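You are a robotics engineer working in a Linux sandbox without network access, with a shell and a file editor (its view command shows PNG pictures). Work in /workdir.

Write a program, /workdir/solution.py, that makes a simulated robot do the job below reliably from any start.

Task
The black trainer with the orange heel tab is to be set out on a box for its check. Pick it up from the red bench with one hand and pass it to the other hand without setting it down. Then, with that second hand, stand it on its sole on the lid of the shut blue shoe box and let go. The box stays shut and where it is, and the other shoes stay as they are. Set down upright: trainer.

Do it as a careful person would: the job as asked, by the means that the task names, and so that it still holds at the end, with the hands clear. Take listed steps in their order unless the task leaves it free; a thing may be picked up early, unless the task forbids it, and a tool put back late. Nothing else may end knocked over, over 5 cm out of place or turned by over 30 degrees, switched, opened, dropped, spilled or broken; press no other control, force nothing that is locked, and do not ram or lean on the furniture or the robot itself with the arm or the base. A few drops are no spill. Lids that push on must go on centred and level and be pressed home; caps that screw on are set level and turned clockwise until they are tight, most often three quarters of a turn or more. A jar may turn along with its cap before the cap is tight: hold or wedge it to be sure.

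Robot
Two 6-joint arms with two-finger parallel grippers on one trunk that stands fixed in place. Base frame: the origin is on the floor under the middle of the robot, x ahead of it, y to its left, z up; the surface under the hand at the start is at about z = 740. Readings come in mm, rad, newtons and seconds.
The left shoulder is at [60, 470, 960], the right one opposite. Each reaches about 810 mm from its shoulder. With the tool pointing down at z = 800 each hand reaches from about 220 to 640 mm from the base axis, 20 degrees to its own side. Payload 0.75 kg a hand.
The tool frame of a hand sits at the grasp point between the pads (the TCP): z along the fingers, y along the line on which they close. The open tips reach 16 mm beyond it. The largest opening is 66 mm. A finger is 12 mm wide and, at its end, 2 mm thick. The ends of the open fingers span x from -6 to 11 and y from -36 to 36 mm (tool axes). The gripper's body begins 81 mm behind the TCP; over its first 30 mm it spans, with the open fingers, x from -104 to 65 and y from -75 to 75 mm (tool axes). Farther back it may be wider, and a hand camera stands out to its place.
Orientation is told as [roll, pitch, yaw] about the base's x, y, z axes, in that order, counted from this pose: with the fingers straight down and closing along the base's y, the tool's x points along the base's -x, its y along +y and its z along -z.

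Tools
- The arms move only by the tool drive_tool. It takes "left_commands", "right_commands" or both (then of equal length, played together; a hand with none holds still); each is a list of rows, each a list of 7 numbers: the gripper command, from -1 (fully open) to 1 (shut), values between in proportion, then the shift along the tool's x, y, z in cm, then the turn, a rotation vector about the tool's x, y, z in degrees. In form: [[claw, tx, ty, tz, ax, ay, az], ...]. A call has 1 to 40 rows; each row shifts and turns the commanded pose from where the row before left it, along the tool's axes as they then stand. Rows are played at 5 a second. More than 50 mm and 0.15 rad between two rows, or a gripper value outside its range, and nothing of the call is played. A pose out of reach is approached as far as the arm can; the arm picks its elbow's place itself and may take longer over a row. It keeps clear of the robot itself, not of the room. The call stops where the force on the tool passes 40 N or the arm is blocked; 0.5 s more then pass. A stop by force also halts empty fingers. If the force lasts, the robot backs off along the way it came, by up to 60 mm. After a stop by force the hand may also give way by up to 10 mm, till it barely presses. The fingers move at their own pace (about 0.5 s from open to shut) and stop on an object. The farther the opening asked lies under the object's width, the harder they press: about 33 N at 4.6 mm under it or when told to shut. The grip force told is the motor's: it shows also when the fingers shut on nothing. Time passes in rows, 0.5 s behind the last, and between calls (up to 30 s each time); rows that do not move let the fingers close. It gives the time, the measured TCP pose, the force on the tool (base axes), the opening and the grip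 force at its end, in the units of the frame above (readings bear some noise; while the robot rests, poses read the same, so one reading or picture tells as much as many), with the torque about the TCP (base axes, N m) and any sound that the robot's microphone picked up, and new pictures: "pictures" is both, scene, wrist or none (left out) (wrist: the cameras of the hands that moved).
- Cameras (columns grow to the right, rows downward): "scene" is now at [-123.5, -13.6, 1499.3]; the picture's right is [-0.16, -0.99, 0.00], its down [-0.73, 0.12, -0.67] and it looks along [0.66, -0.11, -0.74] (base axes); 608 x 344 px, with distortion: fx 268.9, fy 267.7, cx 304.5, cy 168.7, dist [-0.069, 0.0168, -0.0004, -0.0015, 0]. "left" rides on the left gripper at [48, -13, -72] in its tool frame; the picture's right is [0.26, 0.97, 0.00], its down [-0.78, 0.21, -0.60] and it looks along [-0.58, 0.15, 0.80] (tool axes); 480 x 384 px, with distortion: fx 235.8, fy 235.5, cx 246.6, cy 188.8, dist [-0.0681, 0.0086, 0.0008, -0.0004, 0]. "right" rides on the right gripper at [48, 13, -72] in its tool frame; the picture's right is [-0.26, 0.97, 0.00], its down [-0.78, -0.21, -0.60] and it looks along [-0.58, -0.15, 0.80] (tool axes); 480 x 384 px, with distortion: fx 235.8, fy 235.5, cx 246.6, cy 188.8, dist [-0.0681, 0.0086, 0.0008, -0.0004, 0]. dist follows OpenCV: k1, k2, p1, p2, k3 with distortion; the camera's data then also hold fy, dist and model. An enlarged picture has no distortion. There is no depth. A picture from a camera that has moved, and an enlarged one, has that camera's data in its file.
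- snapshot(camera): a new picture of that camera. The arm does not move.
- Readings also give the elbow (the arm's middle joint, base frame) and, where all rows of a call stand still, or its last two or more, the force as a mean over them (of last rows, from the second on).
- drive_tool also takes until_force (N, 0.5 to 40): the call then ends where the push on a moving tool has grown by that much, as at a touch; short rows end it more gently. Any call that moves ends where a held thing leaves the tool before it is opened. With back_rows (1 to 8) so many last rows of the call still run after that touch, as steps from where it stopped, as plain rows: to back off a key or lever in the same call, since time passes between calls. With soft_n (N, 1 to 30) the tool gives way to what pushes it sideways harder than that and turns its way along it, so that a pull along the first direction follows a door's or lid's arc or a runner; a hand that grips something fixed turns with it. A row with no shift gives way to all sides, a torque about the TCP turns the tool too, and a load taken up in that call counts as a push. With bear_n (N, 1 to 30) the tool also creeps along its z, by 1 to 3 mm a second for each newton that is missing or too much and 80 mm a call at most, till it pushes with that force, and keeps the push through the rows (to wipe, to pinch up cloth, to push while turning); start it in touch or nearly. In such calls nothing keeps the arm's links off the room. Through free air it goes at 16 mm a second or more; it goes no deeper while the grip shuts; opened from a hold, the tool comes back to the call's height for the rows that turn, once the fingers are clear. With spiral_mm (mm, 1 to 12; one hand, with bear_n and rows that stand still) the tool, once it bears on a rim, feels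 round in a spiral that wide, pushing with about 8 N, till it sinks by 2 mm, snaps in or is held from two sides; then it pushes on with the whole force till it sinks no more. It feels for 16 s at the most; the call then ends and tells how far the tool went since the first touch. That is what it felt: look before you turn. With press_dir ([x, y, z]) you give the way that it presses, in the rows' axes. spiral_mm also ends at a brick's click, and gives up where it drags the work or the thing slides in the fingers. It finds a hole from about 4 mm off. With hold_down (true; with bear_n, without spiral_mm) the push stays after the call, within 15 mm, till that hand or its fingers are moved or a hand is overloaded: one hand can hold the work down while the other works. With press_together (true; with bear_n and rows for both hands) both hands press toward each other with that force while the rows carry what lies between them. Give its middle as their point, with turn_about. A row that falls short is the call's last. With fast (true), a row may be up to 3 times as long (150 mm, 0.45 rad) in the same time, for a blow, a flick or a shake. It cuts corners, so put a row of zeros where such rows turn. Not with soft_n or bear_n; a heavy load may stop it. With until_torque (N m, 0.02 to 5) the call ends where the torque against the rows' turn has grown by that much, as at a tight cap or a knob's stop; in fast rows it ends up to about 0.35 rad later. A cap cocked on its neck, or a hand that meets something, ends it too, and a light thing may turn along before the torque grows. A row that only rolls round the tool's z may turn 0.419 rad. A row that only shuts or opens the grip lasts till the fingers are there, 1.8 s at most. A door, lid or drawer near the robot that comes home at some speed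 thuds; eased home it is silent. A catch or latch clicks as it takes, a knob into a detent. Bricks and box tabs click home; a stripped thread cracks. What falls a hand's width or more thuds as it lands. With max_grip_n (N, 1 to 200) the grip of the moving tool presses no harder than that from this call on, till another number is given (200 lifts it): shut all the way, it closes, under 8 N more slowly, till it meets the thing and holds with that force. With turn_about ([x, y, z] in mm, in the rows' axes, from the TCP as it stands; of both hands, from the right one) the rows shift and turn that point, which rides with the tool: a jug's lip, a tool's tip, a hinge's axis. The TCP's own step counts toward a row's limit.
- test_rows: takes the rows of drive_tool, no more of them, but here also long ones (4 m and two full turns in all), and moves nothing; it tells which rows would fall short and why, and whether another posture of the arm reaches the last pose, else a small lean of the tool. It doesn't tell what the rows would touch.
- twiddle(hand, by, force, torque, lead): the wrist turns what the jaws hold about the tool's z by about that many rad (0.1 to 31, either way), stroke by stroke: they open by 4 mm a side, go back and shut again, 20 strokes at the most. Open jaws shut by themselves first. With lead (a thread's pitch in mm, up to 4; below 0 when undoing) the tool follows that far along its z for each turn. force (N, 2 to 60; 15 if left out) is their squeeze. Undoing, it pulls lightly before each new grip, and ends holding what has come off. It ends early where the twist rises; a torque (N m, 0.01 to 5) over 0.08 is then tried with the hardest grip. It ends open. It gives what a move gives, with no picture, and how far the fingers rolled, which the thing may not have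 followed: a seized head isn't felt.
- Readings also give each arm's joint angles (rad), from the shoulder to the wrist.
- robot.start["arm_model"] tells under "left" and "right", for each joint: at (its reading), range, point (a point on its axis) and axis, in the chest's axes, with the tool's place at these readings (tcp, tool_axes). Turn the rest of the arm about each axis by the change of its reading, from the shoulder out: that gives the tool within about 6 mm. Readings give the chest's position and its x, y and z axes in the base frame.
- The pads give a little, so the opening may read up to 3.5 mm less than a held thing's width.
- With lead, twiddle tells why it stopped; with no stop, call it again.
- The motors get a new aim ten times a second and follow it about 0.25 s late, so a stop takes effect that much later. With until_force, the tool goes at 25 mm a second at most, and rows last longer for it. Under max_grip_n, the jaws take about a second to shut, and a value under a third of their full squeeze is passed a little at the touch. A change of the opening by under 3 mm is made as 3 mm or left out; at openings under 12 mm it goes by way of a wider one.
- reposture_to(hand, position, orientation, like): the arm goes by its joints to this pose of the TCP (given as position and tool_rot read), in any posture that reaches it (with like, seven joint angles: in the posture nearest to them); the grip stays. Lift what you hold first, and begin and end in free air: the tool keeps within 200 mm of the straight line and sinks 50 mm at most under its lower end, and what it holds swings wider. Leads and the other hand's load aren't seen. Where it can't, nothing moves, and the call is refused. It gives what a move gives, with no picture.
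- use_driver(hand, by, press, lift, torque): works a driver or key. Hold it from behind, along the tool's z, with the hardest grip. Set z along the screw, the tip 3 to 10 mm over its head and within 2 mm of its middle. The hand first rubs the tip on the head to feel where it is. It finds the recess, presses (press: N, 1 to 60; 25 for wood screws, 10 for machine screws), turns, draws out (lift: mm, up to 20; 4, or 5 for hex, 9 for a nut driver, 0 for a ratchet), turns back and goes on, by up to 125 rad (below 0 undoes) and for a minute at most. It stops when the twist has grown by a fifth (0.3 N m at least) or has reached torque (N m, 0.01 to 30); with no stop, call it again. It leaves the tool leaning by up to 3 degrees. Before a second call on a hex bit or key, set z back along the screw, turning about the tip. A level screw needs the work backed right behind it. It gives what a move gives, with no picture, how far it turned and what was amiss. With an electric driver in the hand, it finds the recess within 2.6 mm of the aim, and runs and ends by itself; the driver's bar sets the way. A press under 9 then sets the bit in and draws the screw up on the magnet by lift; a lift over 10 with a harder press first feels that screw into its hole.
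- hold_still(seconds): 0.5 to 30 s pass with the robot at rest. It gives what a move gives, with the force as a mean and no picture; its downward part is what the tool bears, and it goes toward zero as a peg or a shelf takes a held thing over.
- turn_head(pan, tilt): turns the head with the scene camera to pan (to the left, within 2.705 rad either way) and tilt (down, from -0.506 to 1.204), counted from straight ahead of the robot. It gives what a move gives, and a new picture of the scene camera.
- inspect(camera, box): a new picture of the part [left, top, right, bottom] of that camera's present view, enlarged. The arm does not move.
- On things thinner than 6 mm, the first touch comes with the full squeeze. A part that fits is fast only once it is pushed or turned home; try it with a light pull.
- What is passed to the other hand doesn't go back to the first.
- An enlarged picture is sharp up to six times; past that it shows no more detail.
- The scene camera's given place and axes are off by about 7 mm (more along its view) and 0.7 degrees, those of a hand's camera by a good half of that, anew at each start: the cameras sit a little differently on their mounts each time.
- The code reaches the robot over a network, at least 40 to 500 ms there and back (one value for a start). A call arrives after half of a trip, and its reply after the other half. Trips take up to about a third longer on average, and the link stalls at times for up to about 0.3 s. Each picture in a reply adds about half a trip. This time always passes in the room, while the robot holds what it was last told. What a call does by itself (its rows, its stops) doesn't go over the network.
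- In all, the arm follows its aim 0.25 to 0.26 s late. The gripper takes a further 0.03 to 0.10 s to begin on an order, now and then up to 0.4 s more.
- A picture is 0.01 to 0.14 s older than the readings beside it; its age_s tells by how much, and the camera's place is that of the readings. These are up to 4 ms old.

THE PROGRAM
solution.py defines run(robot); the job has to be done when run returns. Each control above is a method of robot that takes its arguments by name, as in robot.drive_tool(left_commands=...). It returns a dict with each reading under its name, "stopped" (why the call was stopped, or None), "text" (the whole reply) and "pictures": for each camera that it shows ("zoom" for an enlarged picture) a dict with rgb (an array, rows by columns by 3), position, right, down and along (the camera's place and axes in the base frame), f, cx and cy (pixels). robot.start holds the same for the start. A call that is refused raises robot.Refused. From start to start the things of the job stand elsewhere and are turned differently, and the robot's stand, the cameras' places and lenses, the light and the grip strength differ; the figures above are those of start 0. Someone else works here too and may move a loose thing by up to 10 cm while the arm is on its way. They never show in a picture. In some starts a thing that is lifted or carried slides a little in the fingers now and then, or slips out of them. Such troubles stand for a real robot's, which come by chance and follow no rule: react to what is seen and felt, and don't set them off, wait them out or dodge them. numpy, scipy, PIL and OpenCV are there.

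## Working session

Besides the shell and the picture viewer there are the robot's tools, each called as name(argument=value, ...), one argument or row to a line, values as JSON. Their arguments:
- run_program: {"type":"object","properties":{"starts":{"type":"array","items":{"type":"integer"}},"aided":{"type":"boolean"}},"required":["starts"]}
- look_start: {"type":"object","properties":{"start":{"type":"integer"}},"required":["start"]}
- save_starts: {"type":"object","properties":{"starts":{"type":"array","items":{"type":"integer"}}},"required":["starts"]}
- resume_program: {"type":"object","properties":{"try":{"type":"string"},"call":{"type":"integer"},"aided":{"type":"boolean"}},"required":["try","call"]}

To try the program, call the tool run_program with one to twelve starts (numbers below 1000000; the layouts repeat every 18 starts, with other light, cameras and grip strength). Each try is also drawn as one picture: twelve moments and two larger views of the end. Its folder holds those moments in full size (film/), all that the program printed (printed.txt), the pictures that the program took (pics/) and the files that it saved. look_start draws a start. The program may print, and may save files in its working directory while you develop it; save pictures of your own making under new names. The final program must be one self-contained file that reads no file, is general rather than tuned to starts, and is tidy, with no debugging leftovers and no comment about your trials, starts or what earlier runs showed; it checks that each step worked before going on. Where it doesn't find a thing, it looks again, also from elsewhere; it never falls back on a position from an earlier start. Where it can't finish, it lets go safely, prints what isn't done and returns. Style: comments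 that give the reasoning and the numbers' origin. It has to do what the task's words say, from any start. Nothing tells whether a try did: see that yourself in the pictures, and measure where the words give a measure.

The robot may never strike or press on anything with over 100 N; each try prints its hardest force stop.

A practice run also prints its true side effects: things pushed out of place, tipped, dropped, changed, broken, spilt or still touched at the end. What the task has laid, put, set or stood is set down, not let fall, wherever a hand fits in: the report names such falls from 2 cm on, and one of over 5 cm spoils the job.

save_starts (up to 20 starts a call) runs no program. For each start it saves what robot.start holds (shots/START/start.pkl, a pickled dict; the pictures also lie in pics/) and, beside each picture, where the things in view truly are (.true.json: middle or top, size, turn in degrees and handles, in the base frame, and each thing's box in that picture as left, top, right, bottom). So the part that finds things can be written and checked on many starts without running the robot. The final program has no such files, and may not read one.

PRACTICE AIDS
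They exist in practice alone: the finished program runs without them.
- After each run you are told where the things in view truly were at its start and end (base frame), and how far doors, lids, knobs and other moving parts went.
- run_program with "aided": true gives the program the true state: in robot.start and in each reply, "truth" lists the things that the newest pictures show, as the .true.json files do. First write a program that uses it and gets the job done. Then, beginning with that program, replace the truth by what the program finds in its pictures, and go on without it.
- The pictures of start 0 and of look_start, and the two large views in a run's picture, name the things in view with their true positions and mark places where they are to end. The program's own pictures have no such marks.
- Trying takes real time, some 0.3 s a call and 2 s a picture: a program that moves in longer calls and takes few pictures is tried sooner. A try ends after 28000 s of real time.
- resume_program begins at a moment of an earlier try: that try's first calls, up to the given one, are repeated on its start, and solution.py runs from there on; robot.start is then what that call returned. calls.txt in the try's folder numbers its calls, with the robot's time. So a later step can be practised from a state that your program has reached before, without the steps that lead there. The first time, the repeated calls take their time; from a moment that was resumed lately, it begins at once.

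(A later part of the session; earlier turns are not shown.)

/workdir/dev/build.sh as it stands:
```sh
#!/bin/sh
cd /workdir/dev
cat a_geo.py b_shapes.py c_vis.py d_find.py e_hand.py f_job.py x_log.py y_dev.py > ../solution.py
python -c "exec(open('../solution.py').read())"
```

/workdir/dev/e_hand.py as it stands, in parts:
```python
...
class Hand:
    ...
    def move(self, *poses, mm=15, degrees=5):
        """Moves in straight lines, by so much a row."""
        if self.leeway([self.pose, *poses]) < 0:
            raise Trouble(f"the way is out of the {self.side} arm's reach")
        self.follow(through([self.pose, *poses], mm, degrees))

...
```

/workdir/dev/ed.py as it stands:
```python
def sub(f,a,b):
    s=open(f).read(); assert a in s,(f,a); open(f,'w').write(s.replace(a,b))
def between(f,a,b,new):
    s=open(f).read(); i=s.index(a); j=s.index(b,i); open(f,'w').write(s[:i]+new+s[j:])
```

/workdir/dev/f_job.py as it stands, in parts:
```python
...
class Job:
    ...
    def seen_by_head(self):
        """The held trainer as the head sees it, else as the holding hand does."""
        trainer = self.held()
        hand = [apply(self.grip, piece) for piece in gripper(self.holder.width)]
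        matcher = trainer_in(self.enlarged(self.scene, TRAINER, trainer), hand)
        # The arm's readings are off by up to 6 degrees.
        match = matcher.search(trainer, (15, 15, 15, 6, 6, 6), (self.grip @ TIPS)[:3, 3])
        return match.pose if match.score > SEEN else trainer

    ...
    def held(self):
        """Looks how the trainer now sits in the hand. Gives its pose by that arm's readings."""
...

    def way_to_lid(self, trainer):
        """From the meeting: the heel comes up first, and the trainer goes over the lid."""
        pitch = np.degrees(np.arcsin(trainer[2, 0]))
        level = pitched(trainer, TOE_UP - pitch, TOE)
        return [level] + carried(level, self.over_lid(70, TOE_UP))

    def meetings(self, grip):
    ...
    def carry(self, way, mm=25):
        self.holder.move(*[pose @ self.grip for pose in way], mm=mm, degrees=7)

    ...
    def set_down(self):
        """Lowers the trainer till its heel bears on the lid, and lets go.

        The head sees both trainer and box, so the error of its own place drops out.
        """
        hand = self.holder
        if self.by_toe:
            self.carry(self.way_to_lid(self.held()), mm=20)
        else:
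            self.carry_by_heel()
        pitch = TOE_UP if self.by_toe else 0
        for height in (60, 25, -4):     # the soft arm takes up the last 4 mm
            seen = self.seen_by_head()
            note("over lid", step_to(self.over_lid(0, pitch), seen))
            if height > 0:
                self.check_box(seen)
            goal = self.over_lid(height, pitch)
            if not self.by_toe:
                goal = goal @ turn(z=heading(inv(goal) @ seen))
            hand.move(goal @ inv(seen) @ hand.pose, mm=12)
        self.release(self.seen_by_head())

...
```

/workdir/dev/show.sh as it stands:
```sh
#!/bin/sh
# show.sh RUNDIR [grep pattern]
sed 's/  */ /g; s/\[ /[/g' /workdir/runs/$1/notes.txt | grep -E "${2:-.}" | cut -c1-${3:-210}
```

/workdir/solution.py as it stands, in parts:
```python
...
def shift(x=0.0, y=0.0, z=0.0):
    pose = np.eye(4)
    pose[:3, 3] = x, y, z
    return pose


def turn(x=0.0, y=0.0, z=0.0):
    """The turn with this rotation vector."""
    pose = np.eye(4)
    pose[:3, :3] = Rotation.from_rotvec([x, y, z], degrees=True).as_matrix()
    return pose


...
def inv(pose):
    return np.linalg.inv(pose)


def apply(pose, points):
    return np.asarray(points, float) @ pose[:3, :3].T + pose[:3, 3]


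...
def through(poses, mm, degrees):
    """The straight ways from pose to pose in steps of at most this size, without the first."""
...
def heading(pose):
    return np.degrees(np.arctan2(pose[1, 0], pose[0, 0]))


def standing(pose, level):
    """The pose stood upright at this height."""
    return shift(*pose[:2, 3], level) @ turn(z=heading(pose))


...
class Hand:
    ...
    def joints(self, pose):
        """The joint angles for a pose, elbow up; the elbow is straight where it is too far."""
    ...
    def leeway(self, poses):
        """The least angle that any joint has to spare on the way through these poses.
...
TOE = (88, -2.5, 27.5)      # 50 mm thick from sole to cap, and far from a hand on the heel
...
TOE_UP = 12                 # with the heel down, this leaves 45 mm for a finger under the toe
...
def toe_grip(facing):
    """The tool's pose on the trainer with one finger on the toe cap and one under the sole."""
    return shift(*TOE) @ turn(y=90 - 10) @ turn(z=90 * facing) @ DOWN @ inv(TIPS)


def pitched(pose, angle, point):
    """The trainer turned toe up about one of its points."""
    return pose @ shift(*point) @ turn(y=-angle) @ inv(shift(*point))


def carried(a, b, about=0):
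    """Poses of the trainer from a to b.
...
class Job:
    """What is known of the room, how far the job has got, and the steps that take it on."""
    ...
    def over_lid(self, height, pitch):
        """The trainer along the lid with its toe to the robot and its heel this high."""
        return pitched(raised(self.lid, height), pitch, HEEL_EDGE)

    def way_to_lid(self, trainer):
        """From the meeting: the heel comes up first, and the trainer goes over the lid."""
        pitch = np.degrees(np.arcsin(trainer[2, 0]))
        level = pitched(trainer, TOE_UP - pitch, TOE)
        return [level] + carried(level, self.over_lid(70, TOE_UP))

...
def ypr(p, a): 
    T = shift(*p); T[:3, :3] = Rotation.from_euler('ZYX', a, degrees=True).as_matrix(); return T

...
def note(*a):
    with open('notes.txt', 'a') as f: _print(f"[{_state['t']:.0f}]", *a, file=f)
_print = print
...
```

View /workdir/runs/036_start10/film.png

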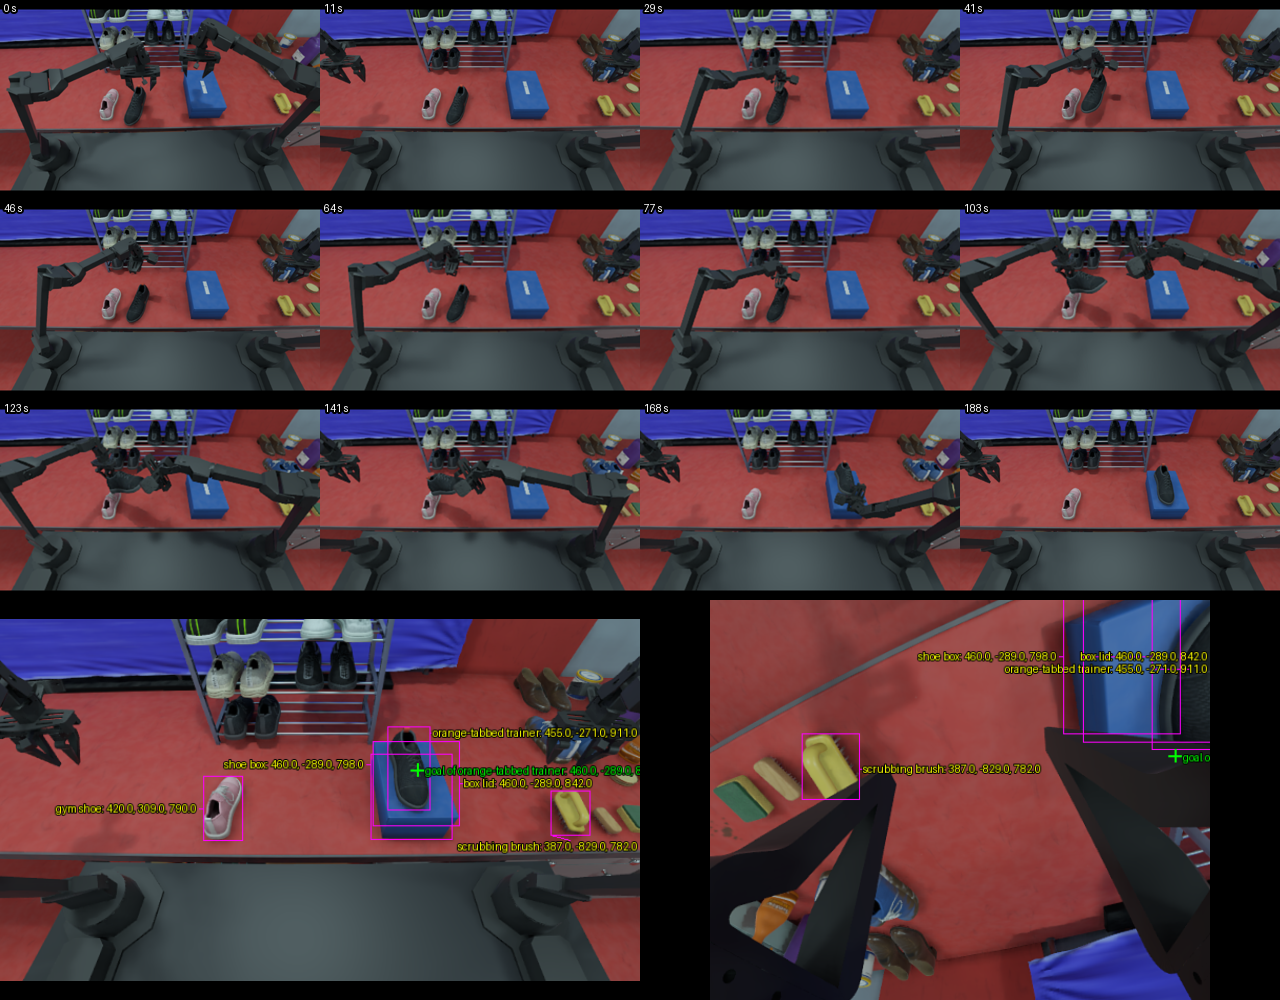

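```bash
cd /workdir; dev/show.sh 036_start10 '.' 250 | awk '/\] goal /{p=1} p' | grep -v 'kept\|slide\|PRINT' | sed -n '18,60p'; dev/show.sh 036_start10 '.' 250 | tail -22; cat dev/t_ik.py | head -30
```

```text
[71] m017 shoe 61 1.00 [413.9 145.7 734.9] ypr [161.8 1.6 -2. ] moved [-1.2 0.5 -1.1 0.2 0.6 0.1] 
[71] seen 0.15 1.0 61
[71] miss (-2, 0, -60) [-6. 0.8 -4. 0.2 -0.3 -0.1]
[73] follow l 1 [-4. 2. -1.6 -0.5 -0.2 0.1] short [0.3 -0.2 0.6 -0.2 0.1 0.2] [0.5 -1.3 -0.3 0.9 -0.2 -1. ] [-0.6 0.6 0.2 0.4 0.6 0.5] q [-42.2 41.6 66.1 10. 58.2 61.9] fw [1. 0. 1. 1. 0. 1.] F [7.2, -6.8, 1.0]
[73] m018 shoe 62 1.00 [414.1 145.4 734. ] ypr [161.9 1.9 -2. ] moved [0. 0.1 -0.4 0.1 0.2 0.1] 
[73] seen 0.15 1.0 62
[73] miss (-2, 0, -60) [-4. 2.5 -1.9 -0.3 -0.1 0.2]
[75] follow l 1 [-1.9 -1.6 3. 0.1 0.2 0.5] short [0.3 -0.4 -0. -0.3 0.2 -0.1] [0.5 -1.5 -0.3 0.8 -0.1 -1. ] [-0.5 0.6 0.2 0.3 0.6 0.4] q [-42.3 41.5 66.6 10.1 57.7 61.7] fw [1. 0. 1. 0.3 0. 0.5] F [13.4, -12.3, 0.6]
[75] m019 shoe 65 0.97 [412.9 146.4 735.3] ypr [161.9 1.7 -2. ] moved [1.3 -0.7 1. 0. -0.1 0. ] 
[75] seen 0.15 0.97 65
[75] miss (-2, 0, -60) [-2.6 -0.8 4.3 -0.1 0.2 0.6]
[77] follow l 3 [-0.6 -0.7 -1.1 0.2 0.1 0.2] short [0.1 0.1 0.1 -0. -0.4 -0.1] [0.5 -1.5 -0.3 0.8 -0.4 -1.1] [-0.4 0.6 0.2 0.3 0.6 0.4] q [-41.8 44.7 65.7 10.2 55.4 61.8] fw [1. 1. 0. 0. 0. 0.5] F [4.0, -4.5, 0.4]
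[77] m020 shoe 74 0.95 [412.6 146.9 736.1] ypr [161.8 1.7 -1.9] moved [0.4 -0.3 0.7 0. -0. -0.1] 
[77] seen 0.15 0.95 74
[77] miss (-2, 0, -32) [-1. -0.6 -0.2 0.2 0.2 0.2]
[80] follow l 5 [-0.8 3.4 -3.8 -0.6 -0.1 0.4] short [0. 0.3 0.2 -0.2 0.1 -0.3] [0.5 -1.5 -0.1 0.8 -0.3 -1.1] [-0.4 0.8 0.2 0.3 0.6 0.2] q [-41.1 48.7 64. 10.2 53. 62.2] fw [1. 1. 0. 0.5 0. 0.9] F [7.3, -7.8, 2.0]
[80] m021 shoe 93 0.97 [412.4 146.9 737.2] ypr [161.6 1.6 -1.7] moved [0.1 0.3 1.1 0.2 -0. -0.2] 
[80] seen 0.15 0.97 93
[80] miss (0, 0, 0) [-0.6 3.3 -2.7 -0.7 0.1 0.3]
[87] heel 20.0
[89] follow l 4 [1.5 -6.9 9. 1.3 0.7 0.2] short [0. -0.8 -0.4 -0.2 -0.3 0.1] [0.5 -2. -0.4 0.7 -0.3 -1.1] [-0.4 0.8 0.2 0.3 0.4 0.3] q [-41.1 45.2 62. 9.9 57.6 63.3] fw [0.5 0. 0. 0. 1. 1. ] F [-7.5, 7.3, -6.0]
[89] m022 shoe 87 1.00 [414.1 148.8 773. ] ypr [161. -0.1 0.1] moved [-6.9 -0.6 2.5 2.5 -0.4 -0.7] 
[89] goal [330. 150. 980.] ypr [-125. -30. 0.]
[95] follow l 22 [0.2 2.9 -0.6 -0.3 -0.3 -0.4] short [-0.3 0.2 -0.2 -0.3 0.4 0.2] [0.5 -1.9 -0.4 0.5 -0.1 -1. ] [-0.5 0.8 0.1 0.3 0.4 0.3] q [-24.8 14.7 87.3 -13.1 83.3 12.7] fw [1. 0. 1. 0. 0. 0.] F [3.7, -2.5, -3.2]
[95] m023 shoe 253 0.86 [349.7 154.3 974.1] ypr [-119. -31.4 -4.2] moved [-14.3 3.9 -2.6 -1.6 -1.9 4.8] ([359.0, 170.0, 1024.0], -119.0, 32, [903.0, 1144.0])
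[95] meeting [-15.8 13.7 2.3 -1.1 -1.6 5.1]
[103] follow r 23 [-0.6 1.1 -3.8 0.1 0.3 -0.2] short [-0.2 0.7 -0.6 0.7 -0.1 -0.5] [0.5 -1. -0.3 -0.3 -0. 0.2] [-0.1 0.4 0.3 0.2 0. 0. ] q [57.8 2.4 86.9 4.6 42.3 -91.3] fw [1. 1. 0. 1. 0. 0.] F [-0.6, -0.1, 2.2]
[103] m024 shoe 101 0.55 [340.9 144.1 971.6] ypr [-119.1 -31.9 2.2] moved [9.8 -5.3 -8.9 6.3 -0.5 -0.1] 
[103] seen 0.35 0.55 101
[103] m025 shoe 99 0.52 [340.9 143.5 971.8] ypr [-119.2 -32. 2.5] moved [0.5 0.1 0. 0.3 -0.1 -0. ] 
[108] follow r 8 [-0.4 1. -1.6 -0.1 0.3 -0.3] short [-0.2 0.3 -0.3 0.7 -0.2 -0.4] [0.5 -1. -0.5 0.2 -0.1 0.2] [-0.3 0.6 0.3 0.2 0. -0.2] q [64.1 8.2 84.7 -4.4 39.1 -86.6] fw [1. 1. 0. 0. 0. 1.] F [-2.0, -4.7, -2.5]
[108] m026 shoe 117 0.46 [343.1 148.2 973.6] ypr [-118.9 -31.8 2.4] moved [-2.8 0.3 4. 0.3 0.1 0.2] 
[108] seen 0.15 0.46 117
[108] m027 shoe 139 0.50 [345.4 142.2 979. ] ypr [-115.1 -31.4 0.1] moved [6.6 10. 1.6 -0.3 0.4 3.2] 
[108] miss (40, 0, -70) [-0.9 5.4 -3.7 -0.3 0.5 0.1]
[112] follow r 1 [-3.8 0.4 -1.3 -0.3 -0.2 -0.2] short [-0.4 0.1 0.1 0.1 -0.5 -0.2] [0.2 -1. -0.4 0.2 -0.1 0.1] [-0.3 0.7 0.3 0.3 -0.3 -0.2] q [63.9 9.1 83.3 -3.9 39.5 -87.5] fw [0. 1. 0. 1. 1. 0.] F [-5.9, -9.4, -7.2]
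[112] m028 shoe 138 0.56 [344. 147.8 974. ] ypr [-118.7 -32. 2.5] moved [-0. 1.1 0.6 0.2 -0.2 0.1] 
[112] seen 0.15 0.56 138
[112] m029 shoe 149 0.55 [345.5 144.5 977.1] ypr [-116.6 -31.8 1.5] moved [3.7 5.7 1.1 0.2 0.2 1.8] 
[112] miss (40, 0, -70) [-5. 1.4 -1.2 -0.1 -0.1 -0. ]
[118] follow r 6 [0.8 1. 0.6 -0.2 -0. 0. ] short [0.1 -0.1 -0. -0.2 -0.1 0.2] [0.2 -1. -0.4 0. -0.2 0.1] [-0.2 0.6 0.3 0.3 -0.3 -0.1] q [66.8 15.7 78.9 -7.4 37.7 -82.9] fw [1. 1. 0. 0. 0. 1.] F [1.6, 3.2, 2.7]
[118] m030 shoe 188 0.54 [345. 144.8 979.6] ypr [-117.9 -32.3 2.1] moved [4.7 3.6 4. 0.1 -0.3 0.7] 
[118] seen 0.15 0.54 188
[141] PRINT Looking again: the way is out of the right arm's reach.
[141] kept 0.77
[141] slide [0. 0. 0. -0. 0. 0.] 40.7
[141] PRINT Looking again: the way is out of the right arm's reach.
[163] follow r 11 [-0.6 -0.1 -2.5 -0.5 -0.8 1. ] short [-0.1 0.7 -0.1 -0.9 0.6 -0. ] [0.1 -0.9 -0.3 -0.4 -0.2 -0.1] [-0.1 0.7 0.2 0.6 0.1 0. ] q [58. -23.8 127.6 -76.5 55.2 5.9] fw [0. 0. 1. 0. 1. 1.] F [3.0, 1.4, 1.3]
[168] follow r 16 [-1.8 -1. 1.4 -0.2 -0. 0.4] short [0.2 -0.1 0.5 -0.2 0.4 0.1] [0.1 -0.9 -0.3 -0.5 -0.2 -0.1] [-0. 0.6 0.5 0.6 0.3 0.1] q [58. 0.5 146.7 -107.6 56.9 59. ] fw [0.5 1. 1. 0. 1. 1. ] F [4.9, 2.7, -0.3]
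[168] over lid [-1.4 -2. 0.5 -0.4 -0.2 -0. ]
[168] tip [87.7 1.7 51.9] 6.824640403841508
[171] follow r 9 [-1.7 -5.8 -3.4 1. -0.4 -0. ] short [-0.2 0.8 0.2 0.3 -0.4 0.2] [-0. -0.4 -0.2 -0.5 -0.5 0. ] [-0. 0.6 0.5 0.8 0.3 0.1] q [54.4 -5.6 143.2 -78.8 36.9 29.7] fw [0. 0. 0. 1. 0. 0.] F [0.9, 2.3, 4.7]
[171] rolled [-1.7 -5.8 -3.4 1. -0.4 -0. ] 56.1 [0.9, 2.3, 4.7] 7.3
[171] m046 shoe 162 0.72 [459. -269. 868.6] ypr [-176.2 -4.1 -0.4] moved [1.8 -3.4 13.8 -0.3 -4.1 3.4] 
[171] wrist [104.8 1.7 29.5] ypr [87. 2. -126.9]
[171] m047 shoe 106 0.48 [460.8 -260.8 865.7] ypr [-178.9 -1.1 -6.1] moved [2.2 -17. 4.6 -6.1 -1.2 0.7] ([462.0, -273.0, 923.0], -179.0, 7, [856.0, 990.0])
[171] over lid [0.8 -18.9 4.6 -6.1 -1.2 0.7]
[174] follow r 1 [2.3 1.8 0.5 -0.3 0.4 0.3] short [0.1 -0.1 -0.2 -0.3 -0.1 -0.2] [0. -0.4 -0.3 -0.5 -0.5 -0.1] [-0. 0.6 0.5 0.6 0.3 0.1] q [54.6 -7.1 142.8 -78. 37.5 28. ] fw [0.5 0. 0. 1. 1. 0. ] F [3.8, -0.3, -2.4]
[174] stage raised ([461.0, -274.0, 924.0], -179.0, 8, [856.0, 992.0])
[176] stage open ([460.0, -269.0, 920.0], -178.0, 5, [857.0, 983.0])
[180] follow r 9 [3.1 2.2 1.6 -0.4 0.7 -0.2] short [0.2 -0.3 -0.2 -0.4 -0.1 0.3] [0. -0.6 -0.3 -0.5 -0.5 0.1] [0.1 0.6 0.4 0.3 0.2 0.1] q [63.5 -12.7 146.1 -70.4 44.5 27.2] fw [1. 0. 1. 1. 1. 0.1] F [0.1, -0.8, -7.6]
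[180] stage out ([455.0, -271.0, 911.0], -178.0, 0, [859.0, 963.0])
[183] follow r 8 [0.3 -0.5 0.2 0.4 0.2 0.2] short [-0.2 -0.2 -0.1 0.4 -0.3 -0.7] [0. -0.7 -0.4 -0.5 -0.5 -0.3] [0. 0.6 0.4 0.6 0. 0.1] q [81.7 -26. 143.4 -53.9 65.6 17.9] fw [1. 0. 0. 1. 1. 0.] F [-2.4, 6.8, -0.6]
[188] follow r 16 [0.4 -0.5 3.4 -1.4 -0.2 -0.3] short [1.2 -0.1 -0.6 -1.4 0.4 1.4] [0.8 -0.7 -0.7 -0.5 -0.5 0.5] [0. 0.6 0.4 -0.3 0.3 0.1] q [-16.3 -20.4 105.1 -0. 95.3 -16.3] fw [0. 1. 0. 1. 1. 0.] F [0.3, 0.2, -2.3]
[188] PRINT Not done: the trainer has not been seen to stand on the lid.
from lib0 import *
L=pickle.load(open('../runs/002_start0/log.pkl','rb'))
st=L[0][1]
for h in('left','right'):
    a=Arm(st,h); print(a.upper,a.fore,a.tool,a.crank,a.shoulder)
    for tag,r in L:
        if tag=='zoom':continue
        T=read_pose(r,h)
        print(np.round(a.ik(T)-np.delete(r[h+'_joint angles'],2),3) if a.ik(T) is not None else None, np.round(gap(a.fk(r[h+'_joint angles']),T),2), r[h+'_joint angles'])
for s in range(18):
    r=pickle.load(open(f'../shots/{s}/start.pkl','rb'))
    for h in ('left','right'):
        C=inv(read_pose(r,h))@cam_pose(r['pictures'][h]); p=r['pictures'][h]
        print(s,h,np.round(C[:3,3],1),np.round(C[:3,2],2),np.round(C[:3,0],2),p['f'],p['rgb'].shape)
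```

```bash
cd /workdir/dev; ./show.sh 036_start10 'follow r' 250 | sed -n '1,12p' | cut -c1-20,150-250; ./show.sh 036_start10 'box' 100 | head -3; ./build.sh; cat > t_way.py <<'P'
exec(open('../solution.py').read())
class R: start=pickle.load(open('../shots/10/start.pkl','rb'))
job=Job(R); h=job.second
_print(h.ranges)
job.lid=shift(460,-280,860)@turn(z=180)
T=ypr((341.9,140.1,975.4),(-117.5,-35.4,3.3))
for dz in (0,):
  for name,grip in (('nominal',toe_grip(h.outward)),):
    way=[T]+job.way_to_lid(T)
    poses=[p@grip for p in way]
    J=np.array([h.joints(p) for p in poses[:1]+through(poses,25,6)])
    _print(name,h.leeway(poses)); _print(J)
P
python t_way.py
```

```text
[9] follow r 12 [-4. -0. 95.3 -16.3] fw [0. 0. 1. 0.4 0. 0. ] F [10.0, -2.1, 5.9]
[103] follow r 23 [-86.9 4.6 42.3 -91.3] fw [1. 1. 0. 1. 0. 0.] F [-0.6, -0.1, 2.2]
[108] follow r 8 [-084.7 -4.4 39.1 -86.6] fw [1. 1. 0. 0. 0. 1.] F [-2.0, -4.7, -2.5]
[112] follow r 1 [-3.1 83.3 -3.9 39.5 -87.5] fw [0. 1. 0. 1. 1. 0.] F [-5.9, -9.4, -7.2]
[118] follow r 6 [0..9 -7.4 37.7 -82.9] fw [1. 1. 0. 0. 0. 1.] F [1.6, 3.2, 2.7]
[123] follow r 1 [-0.4 78.1 -5.1 39. -85.6] fw [0. 0. 0. 1. 1. 0.] F [-0.3, -0.7, -2.7]
[128] follow r 4 [2.4.2 -5.8 38.2 -84. ] fw [1. 1. 0. 0.1 0. 1. ] F [2.5, 5.9, 3.3]
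[163] follow r 11 [- -23.8 127.6 -76.5 55.2 5.9] fw [0. 0. 1. 0. 1. 1.] F [3.0, 1.4, 1.3]
[168] follow r 16 [-46.7 -107.6 56.9 59. ] fw [0.5 1. 1. 0. 1. 1. ] F [4.9, 2.7, -0.3]
[171] follow r 9 [-1 143.2 -78.8 36.9 29.7] fw [0. 0. 0. 1. 0. 0.] F [0.9, 2.3, 4.7]
[174] follow r 1 [2. 142.8 -78. 37.5 28. ] fw [0.5 0. 0. 1. 1. 0. ] F [3.8, -0.3, -2.4]
[180] follow r 9 [3. 146.1 -70.4 44.5 27.2] fw [1. 0. 1. 1. 1. 0.1] F [0.1, -0.8, -7.6]
[11] m005 box 199 0.91 [461.7 -279.7 741. ] ypr [0.4 0. 0.4] moved [-5.8 1.9 3. 0.3 -0. 0.1] 
[57] m014 box 199 0.92 [461.7 -279.7 741. ] ypr [0.4 0. 0.4] moved [-5.8 1.8 3. 0.3 -0. 0.1] 
[[-175.  175.]
 [-104.   70.]
 [   2.  178.]
 [-175.  175.]
 [-105.  126.]
 [-175.  175.]]
nominal -3.8001747486528785
[[  67.6   21.7   71.2   -6.1   42.8  -85.1]
 [  67.6   18.9   78.6   -7.8   32.4  -83.4]
 [  67.6   16.9   85.   -11.    22.3  -80.3]
 [  67.6   15.7   90.5  -19.1   12.4  -72.2]
 [  67.5   15.2   95.3  -67.3    4.2  -24.1]
 [  67.8   12.5   99.7  -90.     7.     0.1]
 [  68.     9.9  103.8  -97.5   10.3    9.2]
 [  68.3    7.5  107.6 -100.4   13.6   13.7]
 [  68.5    5.2  111.2 -101.3   16.9   16.4]
 [  68.8    2.6  115.3 -101.2   21.1   18.6]
 [  69.     0.2  119.  -100.4   25.1   20.2]
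 [  69.1   -2.2  122.5  -99.2   29.    21.5]
 [  69.    -4.1  125.4  -97.9   32.6   22.7]
 [  68.7   -5.8  128.1  -96.6   36.1   23.7]
 [  68.2   -7.5  130.6  -95.2   39.3   24.8]
 [  67.3   -8.8  132.7  -94.1   42.2   25.9]
 [  66.2   -9.9  134.7  -93.    44.8   27. ]
 [  64.8  -10.9  136.4  -91.9   47.1   28. ]
 [  62.9  -11.6  137.8  -91.3   49.    29.2]
 [  60.6  -12.1  139.1  -90.7   50.5   30.3]
 [  58.   -12.4  140.1  -90.3   51.8   31.4]]
```

```bash
cd /workdir/dev; cat > t_way.py <<'P'
exec(open('../solution.py').read())
import glob,re
class R: start=pickle.load(open('../shots/10/start.pkl','rb'))
job=Job(R); h=job.second
grip=toe_grip(h.outward)
def way(trainer, share):
    goal=job.over_lid(70,TOE_UP)
    pitch = np.degrees(np.arcsin(trainer[2, 0]))
    toe=shift(*apply(trainer,TOE))
    turned=toe@turn(z=share*heading(inv(standing(trainer,0))@goal))@inv(toe)@trainer
    level=pitched(turned,TOE_UP-pitch,TOE)
    return [level]+carried(level,goal)
rows=[]
for f in sorted(glob.glob('../runs/0[23][3-8]_*/notes.txt')):
    L=open(f).read().split('\n')
    try:
        i=[k for k,l in enumerate(L) if '] toe ' in l][0]
        b=[l for l in L if ' box ' in l and 'ypr' in l][0]
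        m=[l for l in L[:i] if ' shoe ' in l][-1]
    except IndexError: continue
    num=lambda l:[np.array(x.split(),float) for x in re.findall(r'\[([^\]]*)\]',l)[1:3]]
    job.lid=shift(*num(b)[0][:2],860)@turn(z=180)
    T=ypr(*num(m))
    rows.append([h.leeway([p@grip for p in [T]+way(T,s)]) for s in (0,.25,.5,.75,1)]+[num(m)[1][0]])
rows=np.array(rows); _print(len(rows)); _print(rows[np.argsort(rows[:,0])][:15]); _print(np.percentile(rows,[0,5,50],axis=0))
P
python t_way.py; cd ..; for r in runs/02[3678]_* runs/03[345]_*; do echo -n "$(basename $r) "; grep -h '] slide' $r/notes.txt | sed 's/  */ /g; s/\[ /[/g; s/slide//' | head -3 | tr '\n' ' '; echo; done | cut -c1-170 | awk 'NR%2'
```

```text
92
[[  -7.3    9.    20.3   25.3   22.7 -115. ]
 [  -6.3   -6.3  -13.1  -13.1  -13.1 -130.4]
 [  -2.7   16.2   25.4   28.9    7.7 -117.6]
 [  -0.2   17.4   25.9   29.8   18.4 -119.8]
 [   1.6   16.8   23.1   25.7   16.5 -120.4]
 [   1.7   19.5   27.1   30.     2.7 -118.8]
 [   3.6   20.7   27.9   30.2    5.6 -121.1]
 [   4.7   19.5   26.    28.4   21.2 -123.2]
 [   4.8   21.9   28.9   30.9    0.7 -121.5]
 [   5.2    5.2    5.2  -13.1  -13.1 -143.6]
 [   7.    22.8   27.8   28.5  -13.1 -123.2]
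 [   7.4    7.4    1.2  -13.1  -13.1 -141.2]
 [   7.5   23.4   28.6   29.1    5.  -124.9]
 [   7.8   23.    27.9   28.9  -13.1 -122.3]
 [   8.7   23.4   28.1   28.5   12.  -125.2]]
[[  -7.3   -6.3  -13.1  -13.1  -13.1 -152.1]
 [   1.6   16.5   19.    -6.3  -13.1 -147.4]
 [  17.1   27.8   31.8   27.9   -2.8 -133.5]]
023_start24 [64]  [-5.4 2.5 -1.3 -1.9 -2. -1.9] 17.2 [80]  [0.6 -0.5 1.2 1.1 1.5 -1.3] 16.8 [84]  [-0.6 0.4 0.2 0.2 0.4 0.7] 16.8 
023_start54 [59]  [-4.3 -8.5 -3.6 0.7 4.5 3.1] 21.4 [68]  [4.1 -0.9 2.1 -2.4 -2.2 0.1] 21.1 [70]  [-0. 0. 0. 0. 0. 0.] 21.1 
023_start57 [42]  [-0.3 -6.4 -0.5 -1.6 2.4 0.4] 20.6 [48]  [-1.7 0.3 -1. -0.6 0.1 -1.2] 20.6 [52]  [0. 0. 0. 0. -0. -0.] 20.3 
023_start59 [33]  [-1.3 1. -0.2 -1. 0.5 0.1] 20.2 [48]  [-0. -0.1 -0.3 -0. -1.3 0.5] 19.3 [51]  [-0. 0. 0. 0. 0. -0.] 19.3 
023_start61 [39]  [-0.8 -6.1 1.2 -0.3 4.9 0.2] 23.1 [47]  [-2.5 -0.7 -0.8 -0.7 -0.1 -0.3] 22.4 [77]  [-1.5 -5. -1.6 3.4 2.6 -2.8] 39.8 
023_start63 [43]  [-4.8 2.6 -2.4 -3. -2.7 -2.3] 18.2 [60]  [0.1 -2.1 -1.1 -0.1 2.6 -0.4] 17.5 [65]  [-0. 0. -0. -0. 0. -0.] 17.1 
026_start39 [36]  [-2.9 -7.8 2.4 -1.1 5.1 -0.1] 22.2 [42]  [-0. 0. 0. -0. 0. 0.] 22.0 [44]  [1.5 -0.7 0.3 0.1 0.3 -0.1] 22.0 
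026_start54 [36]  [-0.9 -9.3 -0.9 -1.2 1. 3. ] 20.8 [44]  [1.8 -0.2 0.2 -0.5 -0.3 0.3] 20.5 [46]  [-0. 0. 0. -0. 0. -0.] 20.2 
026_start66 
026_start68 [46]  [-1.7 -3.7 4. -0.4 3.7 1.2] 20.4 [52]  [0. 0. 0. -0. -0. 0.] 20.4 [97]  [0.3 -2.9 -0.3 2.3 0.5 0.8] 40.3 
026_start70 [40]  [0. 2.4 0.1 -0.7 1.8 -0.5] 20.8 [56]  [-2.5 -1. -0.4 1.4 0.8 0. ] 20.4 [59]  [-1.8 0. -0.4 0.1 0.6 -0.3] 20.4 
026_start73 [62]  [-0.6 -3.4 2.7 -0.7 3.4 -2.1] 20.2 [68]  [-0. 0. 0. 0. 0. -0.] 20.0 [100]  [-0.6 -0.5 0.8 2.6 0.7 -0.2] 40.2 
027_start66 [42]  [-2. -7.5 1.6 -3.9 2.7 -0.3] 18.3 [52]  [-1.5 4.3 1.4 -0.5 -0.1 0.1] 17.7 [54]  [0. 0. 0. -0. 0. 0.] 17.7 
027_start77 [38]  [-1.3 5.2 0.3 -2.7 0.3 -0.5] 19.1 [53]  [-2.7 0.5 -1.7 4. 4.2 -1.3] 18.4 [57]  [0. 0. 0. 0. 0. -0.] 18.3 
027_start79 [37]  [-2.4 -8.2 1.1 -1.3 5.6 0.5] 22.3 [45]  [1.4 2.3 0.2 -1. -0.2 0.4] 22.0 [88]  [1.4 -2.6 0.8 2.2 0. 0.8] 40.0 
027_start81 [38]  [-4.4 2.6 -1.6 -2.6 -2.5 0.6] 17.2 [53]  [0.7 -0.8 0.3 0.8 2. -0.5] 16.6 [58]  [0. -0. 0. -0. -0. 0.] 16.4 
027_start83 [64]  [-1.9 3.7 -2. -3.8 -1.8 0.3] 16.6 [81]  [-0.2 -0.2 0.8 0.7 0.9 -1.5] 16.0 [84]  [0. 0. 0. -0. -0. 0.] 16.0 
027_start85 [39]  [1.1 -9. -0.4 2.1 1.1 1.6] 17.2 [49]  [-0.4 3.5 -0.7 -0.1 -0.6 0.8] 16.9 [82]  [0. -4.1 -0.9 3.3 0.2 1. ] 40.0 
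028_start24 [43]  [-3.7 2.9 -0.6 -2. -0.7 -0.5] 18.3 [58]  [0.9 -0.3 1.2 1.1 2. -1. ] 17.6 [62]  [-0. -0. -0. -0. 0. 0.] 17.6 
028_start66 [43]  [-2.3 -7.4 1.4 -3.2 2.9 -0.5] 18.6 [54]  [-0.3 4.5 1.7 0.4 0.3 -0.8] 18.0 [56]  [0. -0. -0. -0. -0. -0.] 18.0 
028_start84 [61]  [-5. -7.3 1.9 -0.5 2.9 0.2] 20.5 [72]  [1.6 1. 1.8 -0.2 1.1 1. ] 20.0 [108]  [1.9 -2.8 -0.4 3. -0.5 1.6] 40.0 
028_start88 [34]  [-1.8 4.7 -0. -3.6 0.6 -0.4] 19.8 [49]  [-0.3 -1.9 0.2 1.6 2. -0.4] 18.9 [52]  [0. -0. 0. 0. 0. -0.] 18.6 
028_start90 [40]  [-1.1 -7.8 3.4 -0. 4.7 1.7] 20.8 [49]  [-0. -0. 0. 0. 0. 0.] 20.4 [83]  [2. -3.5 -0.4 6.2 -0.2 7.1] 39.0 
028_start92 [66]  [-2.3 3.5 -1.4 -3.7 0.9 -1.2] 22.0 [84]  [-0. 0. 0. -0. 0. -0.] 21.3 [86]  [-0. 0. 0. 0. 0. -0.] 21.1 
033_start100 [37]  [-1. -1.5 0.7 -0.7 1.1 -0.3] 17.8 [44]  [-1.1 -0.8 2.1 -0.4 1.5 -2.4] 17.5 [46]  [0. 0. 0. 0. -0. -0.] 17.5 
033_start102 [47]  [-2.8 -4. 0.3 -1. -0.1 -0.7] 16.8 [58]  [-0. 0. 0. -0. -0. -0.] 16.5 [90]  [0.4 -2.5 -0.5 2.8 -0. -0.1] 39.9 
033_start109 [71]  [-2.6 -7.9 2.7 -1.5 4.8 -2.1] 18.9 [77]  [1.1 2.8 1.3 0.2 0.5 0. ] 18.6 [120]  [0.5 -1.8 0.7 2.8 0. -0.4] 39.7 
033_start94 [63]  [-2.7 4.2 0.2 1.7 0.1 -0.9] 19.8 [80]  [-1.6 0. 0.4 1.2 -0.5 -0.7] 18.8 [112]  [-1.1 -1.6 -1.1 2.9 1.9 -2.5] 39.8 
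033_start96 [58]  [-3.1 -0.4 -0. -0.5 0.9 3.2] 18.0 [74]  [-1.7 0.3 0.2 -1. 0. -0.3] 17.4 [77]  [0. -0. 0. -0. -0. -0.] 17.4 
033_start98 [64]  [-1.4 5.7 0.3 -3.5 2.3 -0.7] 21.2 [68]  [0. -0. 0. 0. 0. 0.] 21.0 [74]  [0. 0. -0. 0. 0. 0.] 20.8 
034_start104 [42]  [-0.8 -5.3 0.6 -1.3 2.7 -1.3] 21.7 [48]  [-1.8 0.7 0.2 0.1 0.6 -1.2] 21.3 [90]  [-0.1 -1.9 -0.9 1.4 -0.7 2. ] 40.2 
034_start106 [56]  [-1.9 2.2 1.1 0. -0.8 0.1] 19.4 [72]  [0.4 -0.5 -0.5 -0.5 -1. 0.5] 18.7 [75]  [-0. 0. -0. 0. -0. 0.] 18.7 
034_start108 [36]  [-1.7 -8.6 0.8 -0.9 2.6 3. ] 22.6 [45]  [2. -1.6 0.7 -0.9 1.1 0.4] 21.8 [82]  [0.1 -5.5 -1. 3.7 0.6 3.6] 40.2 
034_start111 [89]  [-2.3 -2.9 1.5 -0.8 4.9 -4.5] 21.3 [97]  [1. 2.2 0. 0.2 0.7 -1.6] 20.8 [99]  [0. 0. 0. 0. 0. -0.] 20.8 
034_start113 [36]  [-1.2 3.7 -1.1 -3. -1. -0.3] 19.9 [51]  [-0.1 -1. 0.9 0.9 0.7 -1.5] 19.5 [53]  [0. 0. 0. -0. 0. -0.] 19.3 
034_start115 [90]  [-0.2 -3.9 0.6 -1.6 0.7 2.1] 18.4 [98]  [-1.3 -3. -0.3 -0.8 0.5 -0.5] 18.0 [128]  [-0.6 -2.3 -0.3 3.7 2.5 0.5] 40.0 
035_start76 [37]  [-4.6 -5.5 -0.9 -5. 4.2 -1.2] 17.6 [43]  [2.5 3.3 2.8 2.5 -1.3 -2.3] 17.5 [45]  [-0. -0. 0. -0. 0. 0.] 17.5 
035_start78 [34]  [0. -0. 0. 0. 0. 0.] 18.5 [49]  [-2. -1.6 0.9 0.8 0.3 0. ] 17.8 [52]  [0. 0. 0. 0. -0. -0.] 17.5 
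035_start80 [86]  [-3.4 -6.4 3. -1.5 3.8 -1.6] 19.6 [90]  [0. 0. 0. 0. -0. -0.] 19.2 [92]  [-0. -0. 0. 0. 0. -0.] 19.2 
035_start83 [38]  [-2. 2.8 -1.8 -3. -1.8 -0.1] 18.2 [56]  [-0.6 -0.3 0.3 0.7 2.1 -0.7] 17.6 [60]  [0. -0. 0. -0. -0. 0.] 17.6 
035_start86 [33]  [0.1 -4.6 0.8 -0.2 5.5 -2.6] 21.2 [39]  [-1.7 0. -0.4 -0.2 0. -1.1] 20.9 [41]  [0. 0. 0. -0. -0. -0.] 20.9 
```

```bash
cd /workdir/dev && python - <<'P'
from ed import *
sub('f_job.py','''    def way_to_lid(self, trainer):
        """From the meeting: the heel comes up first, and the trainer goes over the lid."""
        pitch = np.degrees(np.arcsin(trainer[2, 0]))
        level = pitched(trainer, TOE_UP - pitch, TOE)
        return [level] + carried(level, self.over_lid(70, TOE_UP))
''','''    def way_to_lid(self, trainer, share=0):
        """From the meeting: the heel comes up first, and then the trainer goes over the lid.

        A share of its turn may be made while the heel comes up, which keeps the wrist bent.
        """
        goal = self.over_lid(70, TOE_UP)
        toe = shift(*apply(trainer, TOE))
        turned = toe @ turn(z=share * heading(inv(standing(trainer, 0)) @ goal)) @ inv(toe)
        level = pitched(turned @ trainer, TOE_UP - np.degrees(np.arcsin(trainer[2, 0])), TOE)
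        return [level] + carried(level, goal)
''')
sub('f_job.py','''            self.carry(self.way_to_lid(self.held()), mm=20)
''','''            trainer = self.held()
            way = max((self.way_to_lid(trainer, share) for share in (0, 0.25, 0.5)),
                      key=lambda way: hand.leeway([pose @ self.grip for pose in [trainer] + way]))
            self.carry(way, mm=20)
''')
sub('e_hand.py','''        if self.leeway([self.pose, *poses]) < 0:
''','''        note("leeway", self.side, round(self.leeway([self.pose, *poses]), 1))
        if self.leeway([self.pose, *poses]) < 0:
''')
P
./build.sh; cd ..; cat runs/021_start39/printed.txt; dev/show.sh 021_start39 '^\[(8[5-9]|9[0-9])\]' 220; echo; dev/show.sh 026_start39 '^\[(3[0-9]|4[0-3])\]' 220; cat runs/026_start39/printed.txt; diff <(sed -n '/^HEEL = /p;/^def heel_grip/,+3p' runs/021_start39/solution.py) <(sed -n '/^HEEL = /p;/^def heel_grip/,+3p' runs/026_start39/solution.py)
```

```text
the trainer is not where the left hand expects it
stopped in row 3 (left hand): the force on the tool passed its limit at 40 N (the readings are from after the stop); the commanded pose is now the measured one
stopped in row 8 (left hand): the held thing left the tool; the commanded pose is now the measured one
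stopped in row 3 (left hand): the force on the tool passed its limit at 40 N (the readings are from after the stop); the commanded pose is now the measured one
done
[88] heel 22.0
[90] follow l 4 [1. -5.4 11. 0.8 0.3 -0.3] short [-0. -0.9 -0.4 -0.1 0.5 0.4] [0.4 -2.3 -0.2 0.2 -0.9 -0.1] [-0.1 1. 0. -0.6 0.6 0.2]
[90] m027 shoe 103 0.99 [397.2 61.1 771.1] ypr [141.7 1.3 4.5] moved [-7.4 -2.9 3.7 4.4 -0.1 -2. ] 
[90] slide [-4.1 -8. 2.1 -0.1 4.8 -0.7] 21.8
[90] goal [390. 195.7 980. ] ypr [-140. -30. -0.]
[92] REPLY ["left joints allow a turn about the tool's z of: [1.745, -4.363]", 'stops so far: 1, the hardest at 40 N', 'stopped in row 3 (left hand): the force on the tool passed its limit at 40 N (the readings are from 
[92] PRINT stopped in row 3 (left hand): the force on the tool passed its limit at 40 N (the readings are from after the stop); the commanded pose is now the measured one
[92] m028 shoe 66 0.71 [392.3 65.8 769.3] ypr [141.5 6.3 3.2] moved [5.6 1.7 -2.4 -1.2 5.8 -0.6] 
[92] slide [2. 7.7 0. 5.8 -0.9 -0.4] 21.8
[92] goal [390. 215.7 980. ] ypr [-125. -30. 0.]
[96] REPLY ["left joints allow a turn about the tool's z of: [1.571, -4.363]", 'stops so far: 1, the hardest at 40 N', 'stopped in row 8 (left hand): the held thing left the tool; the commanded pose is now the measured o
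[96] PRINT stopped in row 8 (left hand): the held thing left the tool; the commanded pose is now the measured one
[99] follow l 8 [2.9 0.7 -5. -0.7 -0.4 -0.4] short [-0.4 1. -0.8 0.4 0.6 0. ] [0.2 -1.8 -0.6 0.2 -0.9 -0.1] [-0.1 1. 0. -0.4 0.9 0.2]

[34] heel 22.4
[36] follow l 4 [0.7 -11.5 20.3 2.2 0.6 -0.3] short [0.1 -2.2 0.2 -0.1 -0.3 0.6] [0. -2. 0.2 -0.2 -0.7 0.1] [-0.1 1. 0. 0.1 -0.2 -0.1] q [-50.7 51.1 51.1 4.9 60.4 73.9] fw [0.5 0. 0. 0. 1. 1. ] F [9.2, -11.3, -5.1]
[36] kept 0.13
[36] m012 shoe 110 0.97 [370. 74. 765.4] ypr [142.6 -1.1 4.5] moved [-6.8 -1.6 3.8 4.9 -1.1 -1.5] 
[36] slide [-2.9 -7.8 2.4 -1.1 5.1 -0.1] 22.2
[36] goal [330. 150. 980.] ypr [-125. -30. 0.]
[42] follow l 22 [-1.3 -0.7 -1.1 0.1 -0.7 0.3] short [-0. 0.3 -0.2 0.2 0.6 -0.3] [0. -1.8 0.2 -0.1 -0.4 -0.1] [-0.1 1. -0.1 0.1 -0.2 -0.1] q [-25.6 16.5 85.4 -12. 85.5 11.7] fw [1. 0. 1. 0. 0. 0.] F [7.6, -4.1, 1.7]
[42] kept 0.82
[42] slide [-0. 0. 0. -0. 0. 0.] 22.0
[42] m013 shoe 257 0.91 [326.7 152.3 962.7] ypr [-126.7 -33.4 -4.5] moved [-12. 1.5 -23.5 -6. -3.2 -1.1] ([350.0, 176.0, 1025.0], -126.0, 33, [903.0, 1146.0])
[42] meeting [-8.6 -4. -15. -5.4 -3.3 -1.6]
done
```

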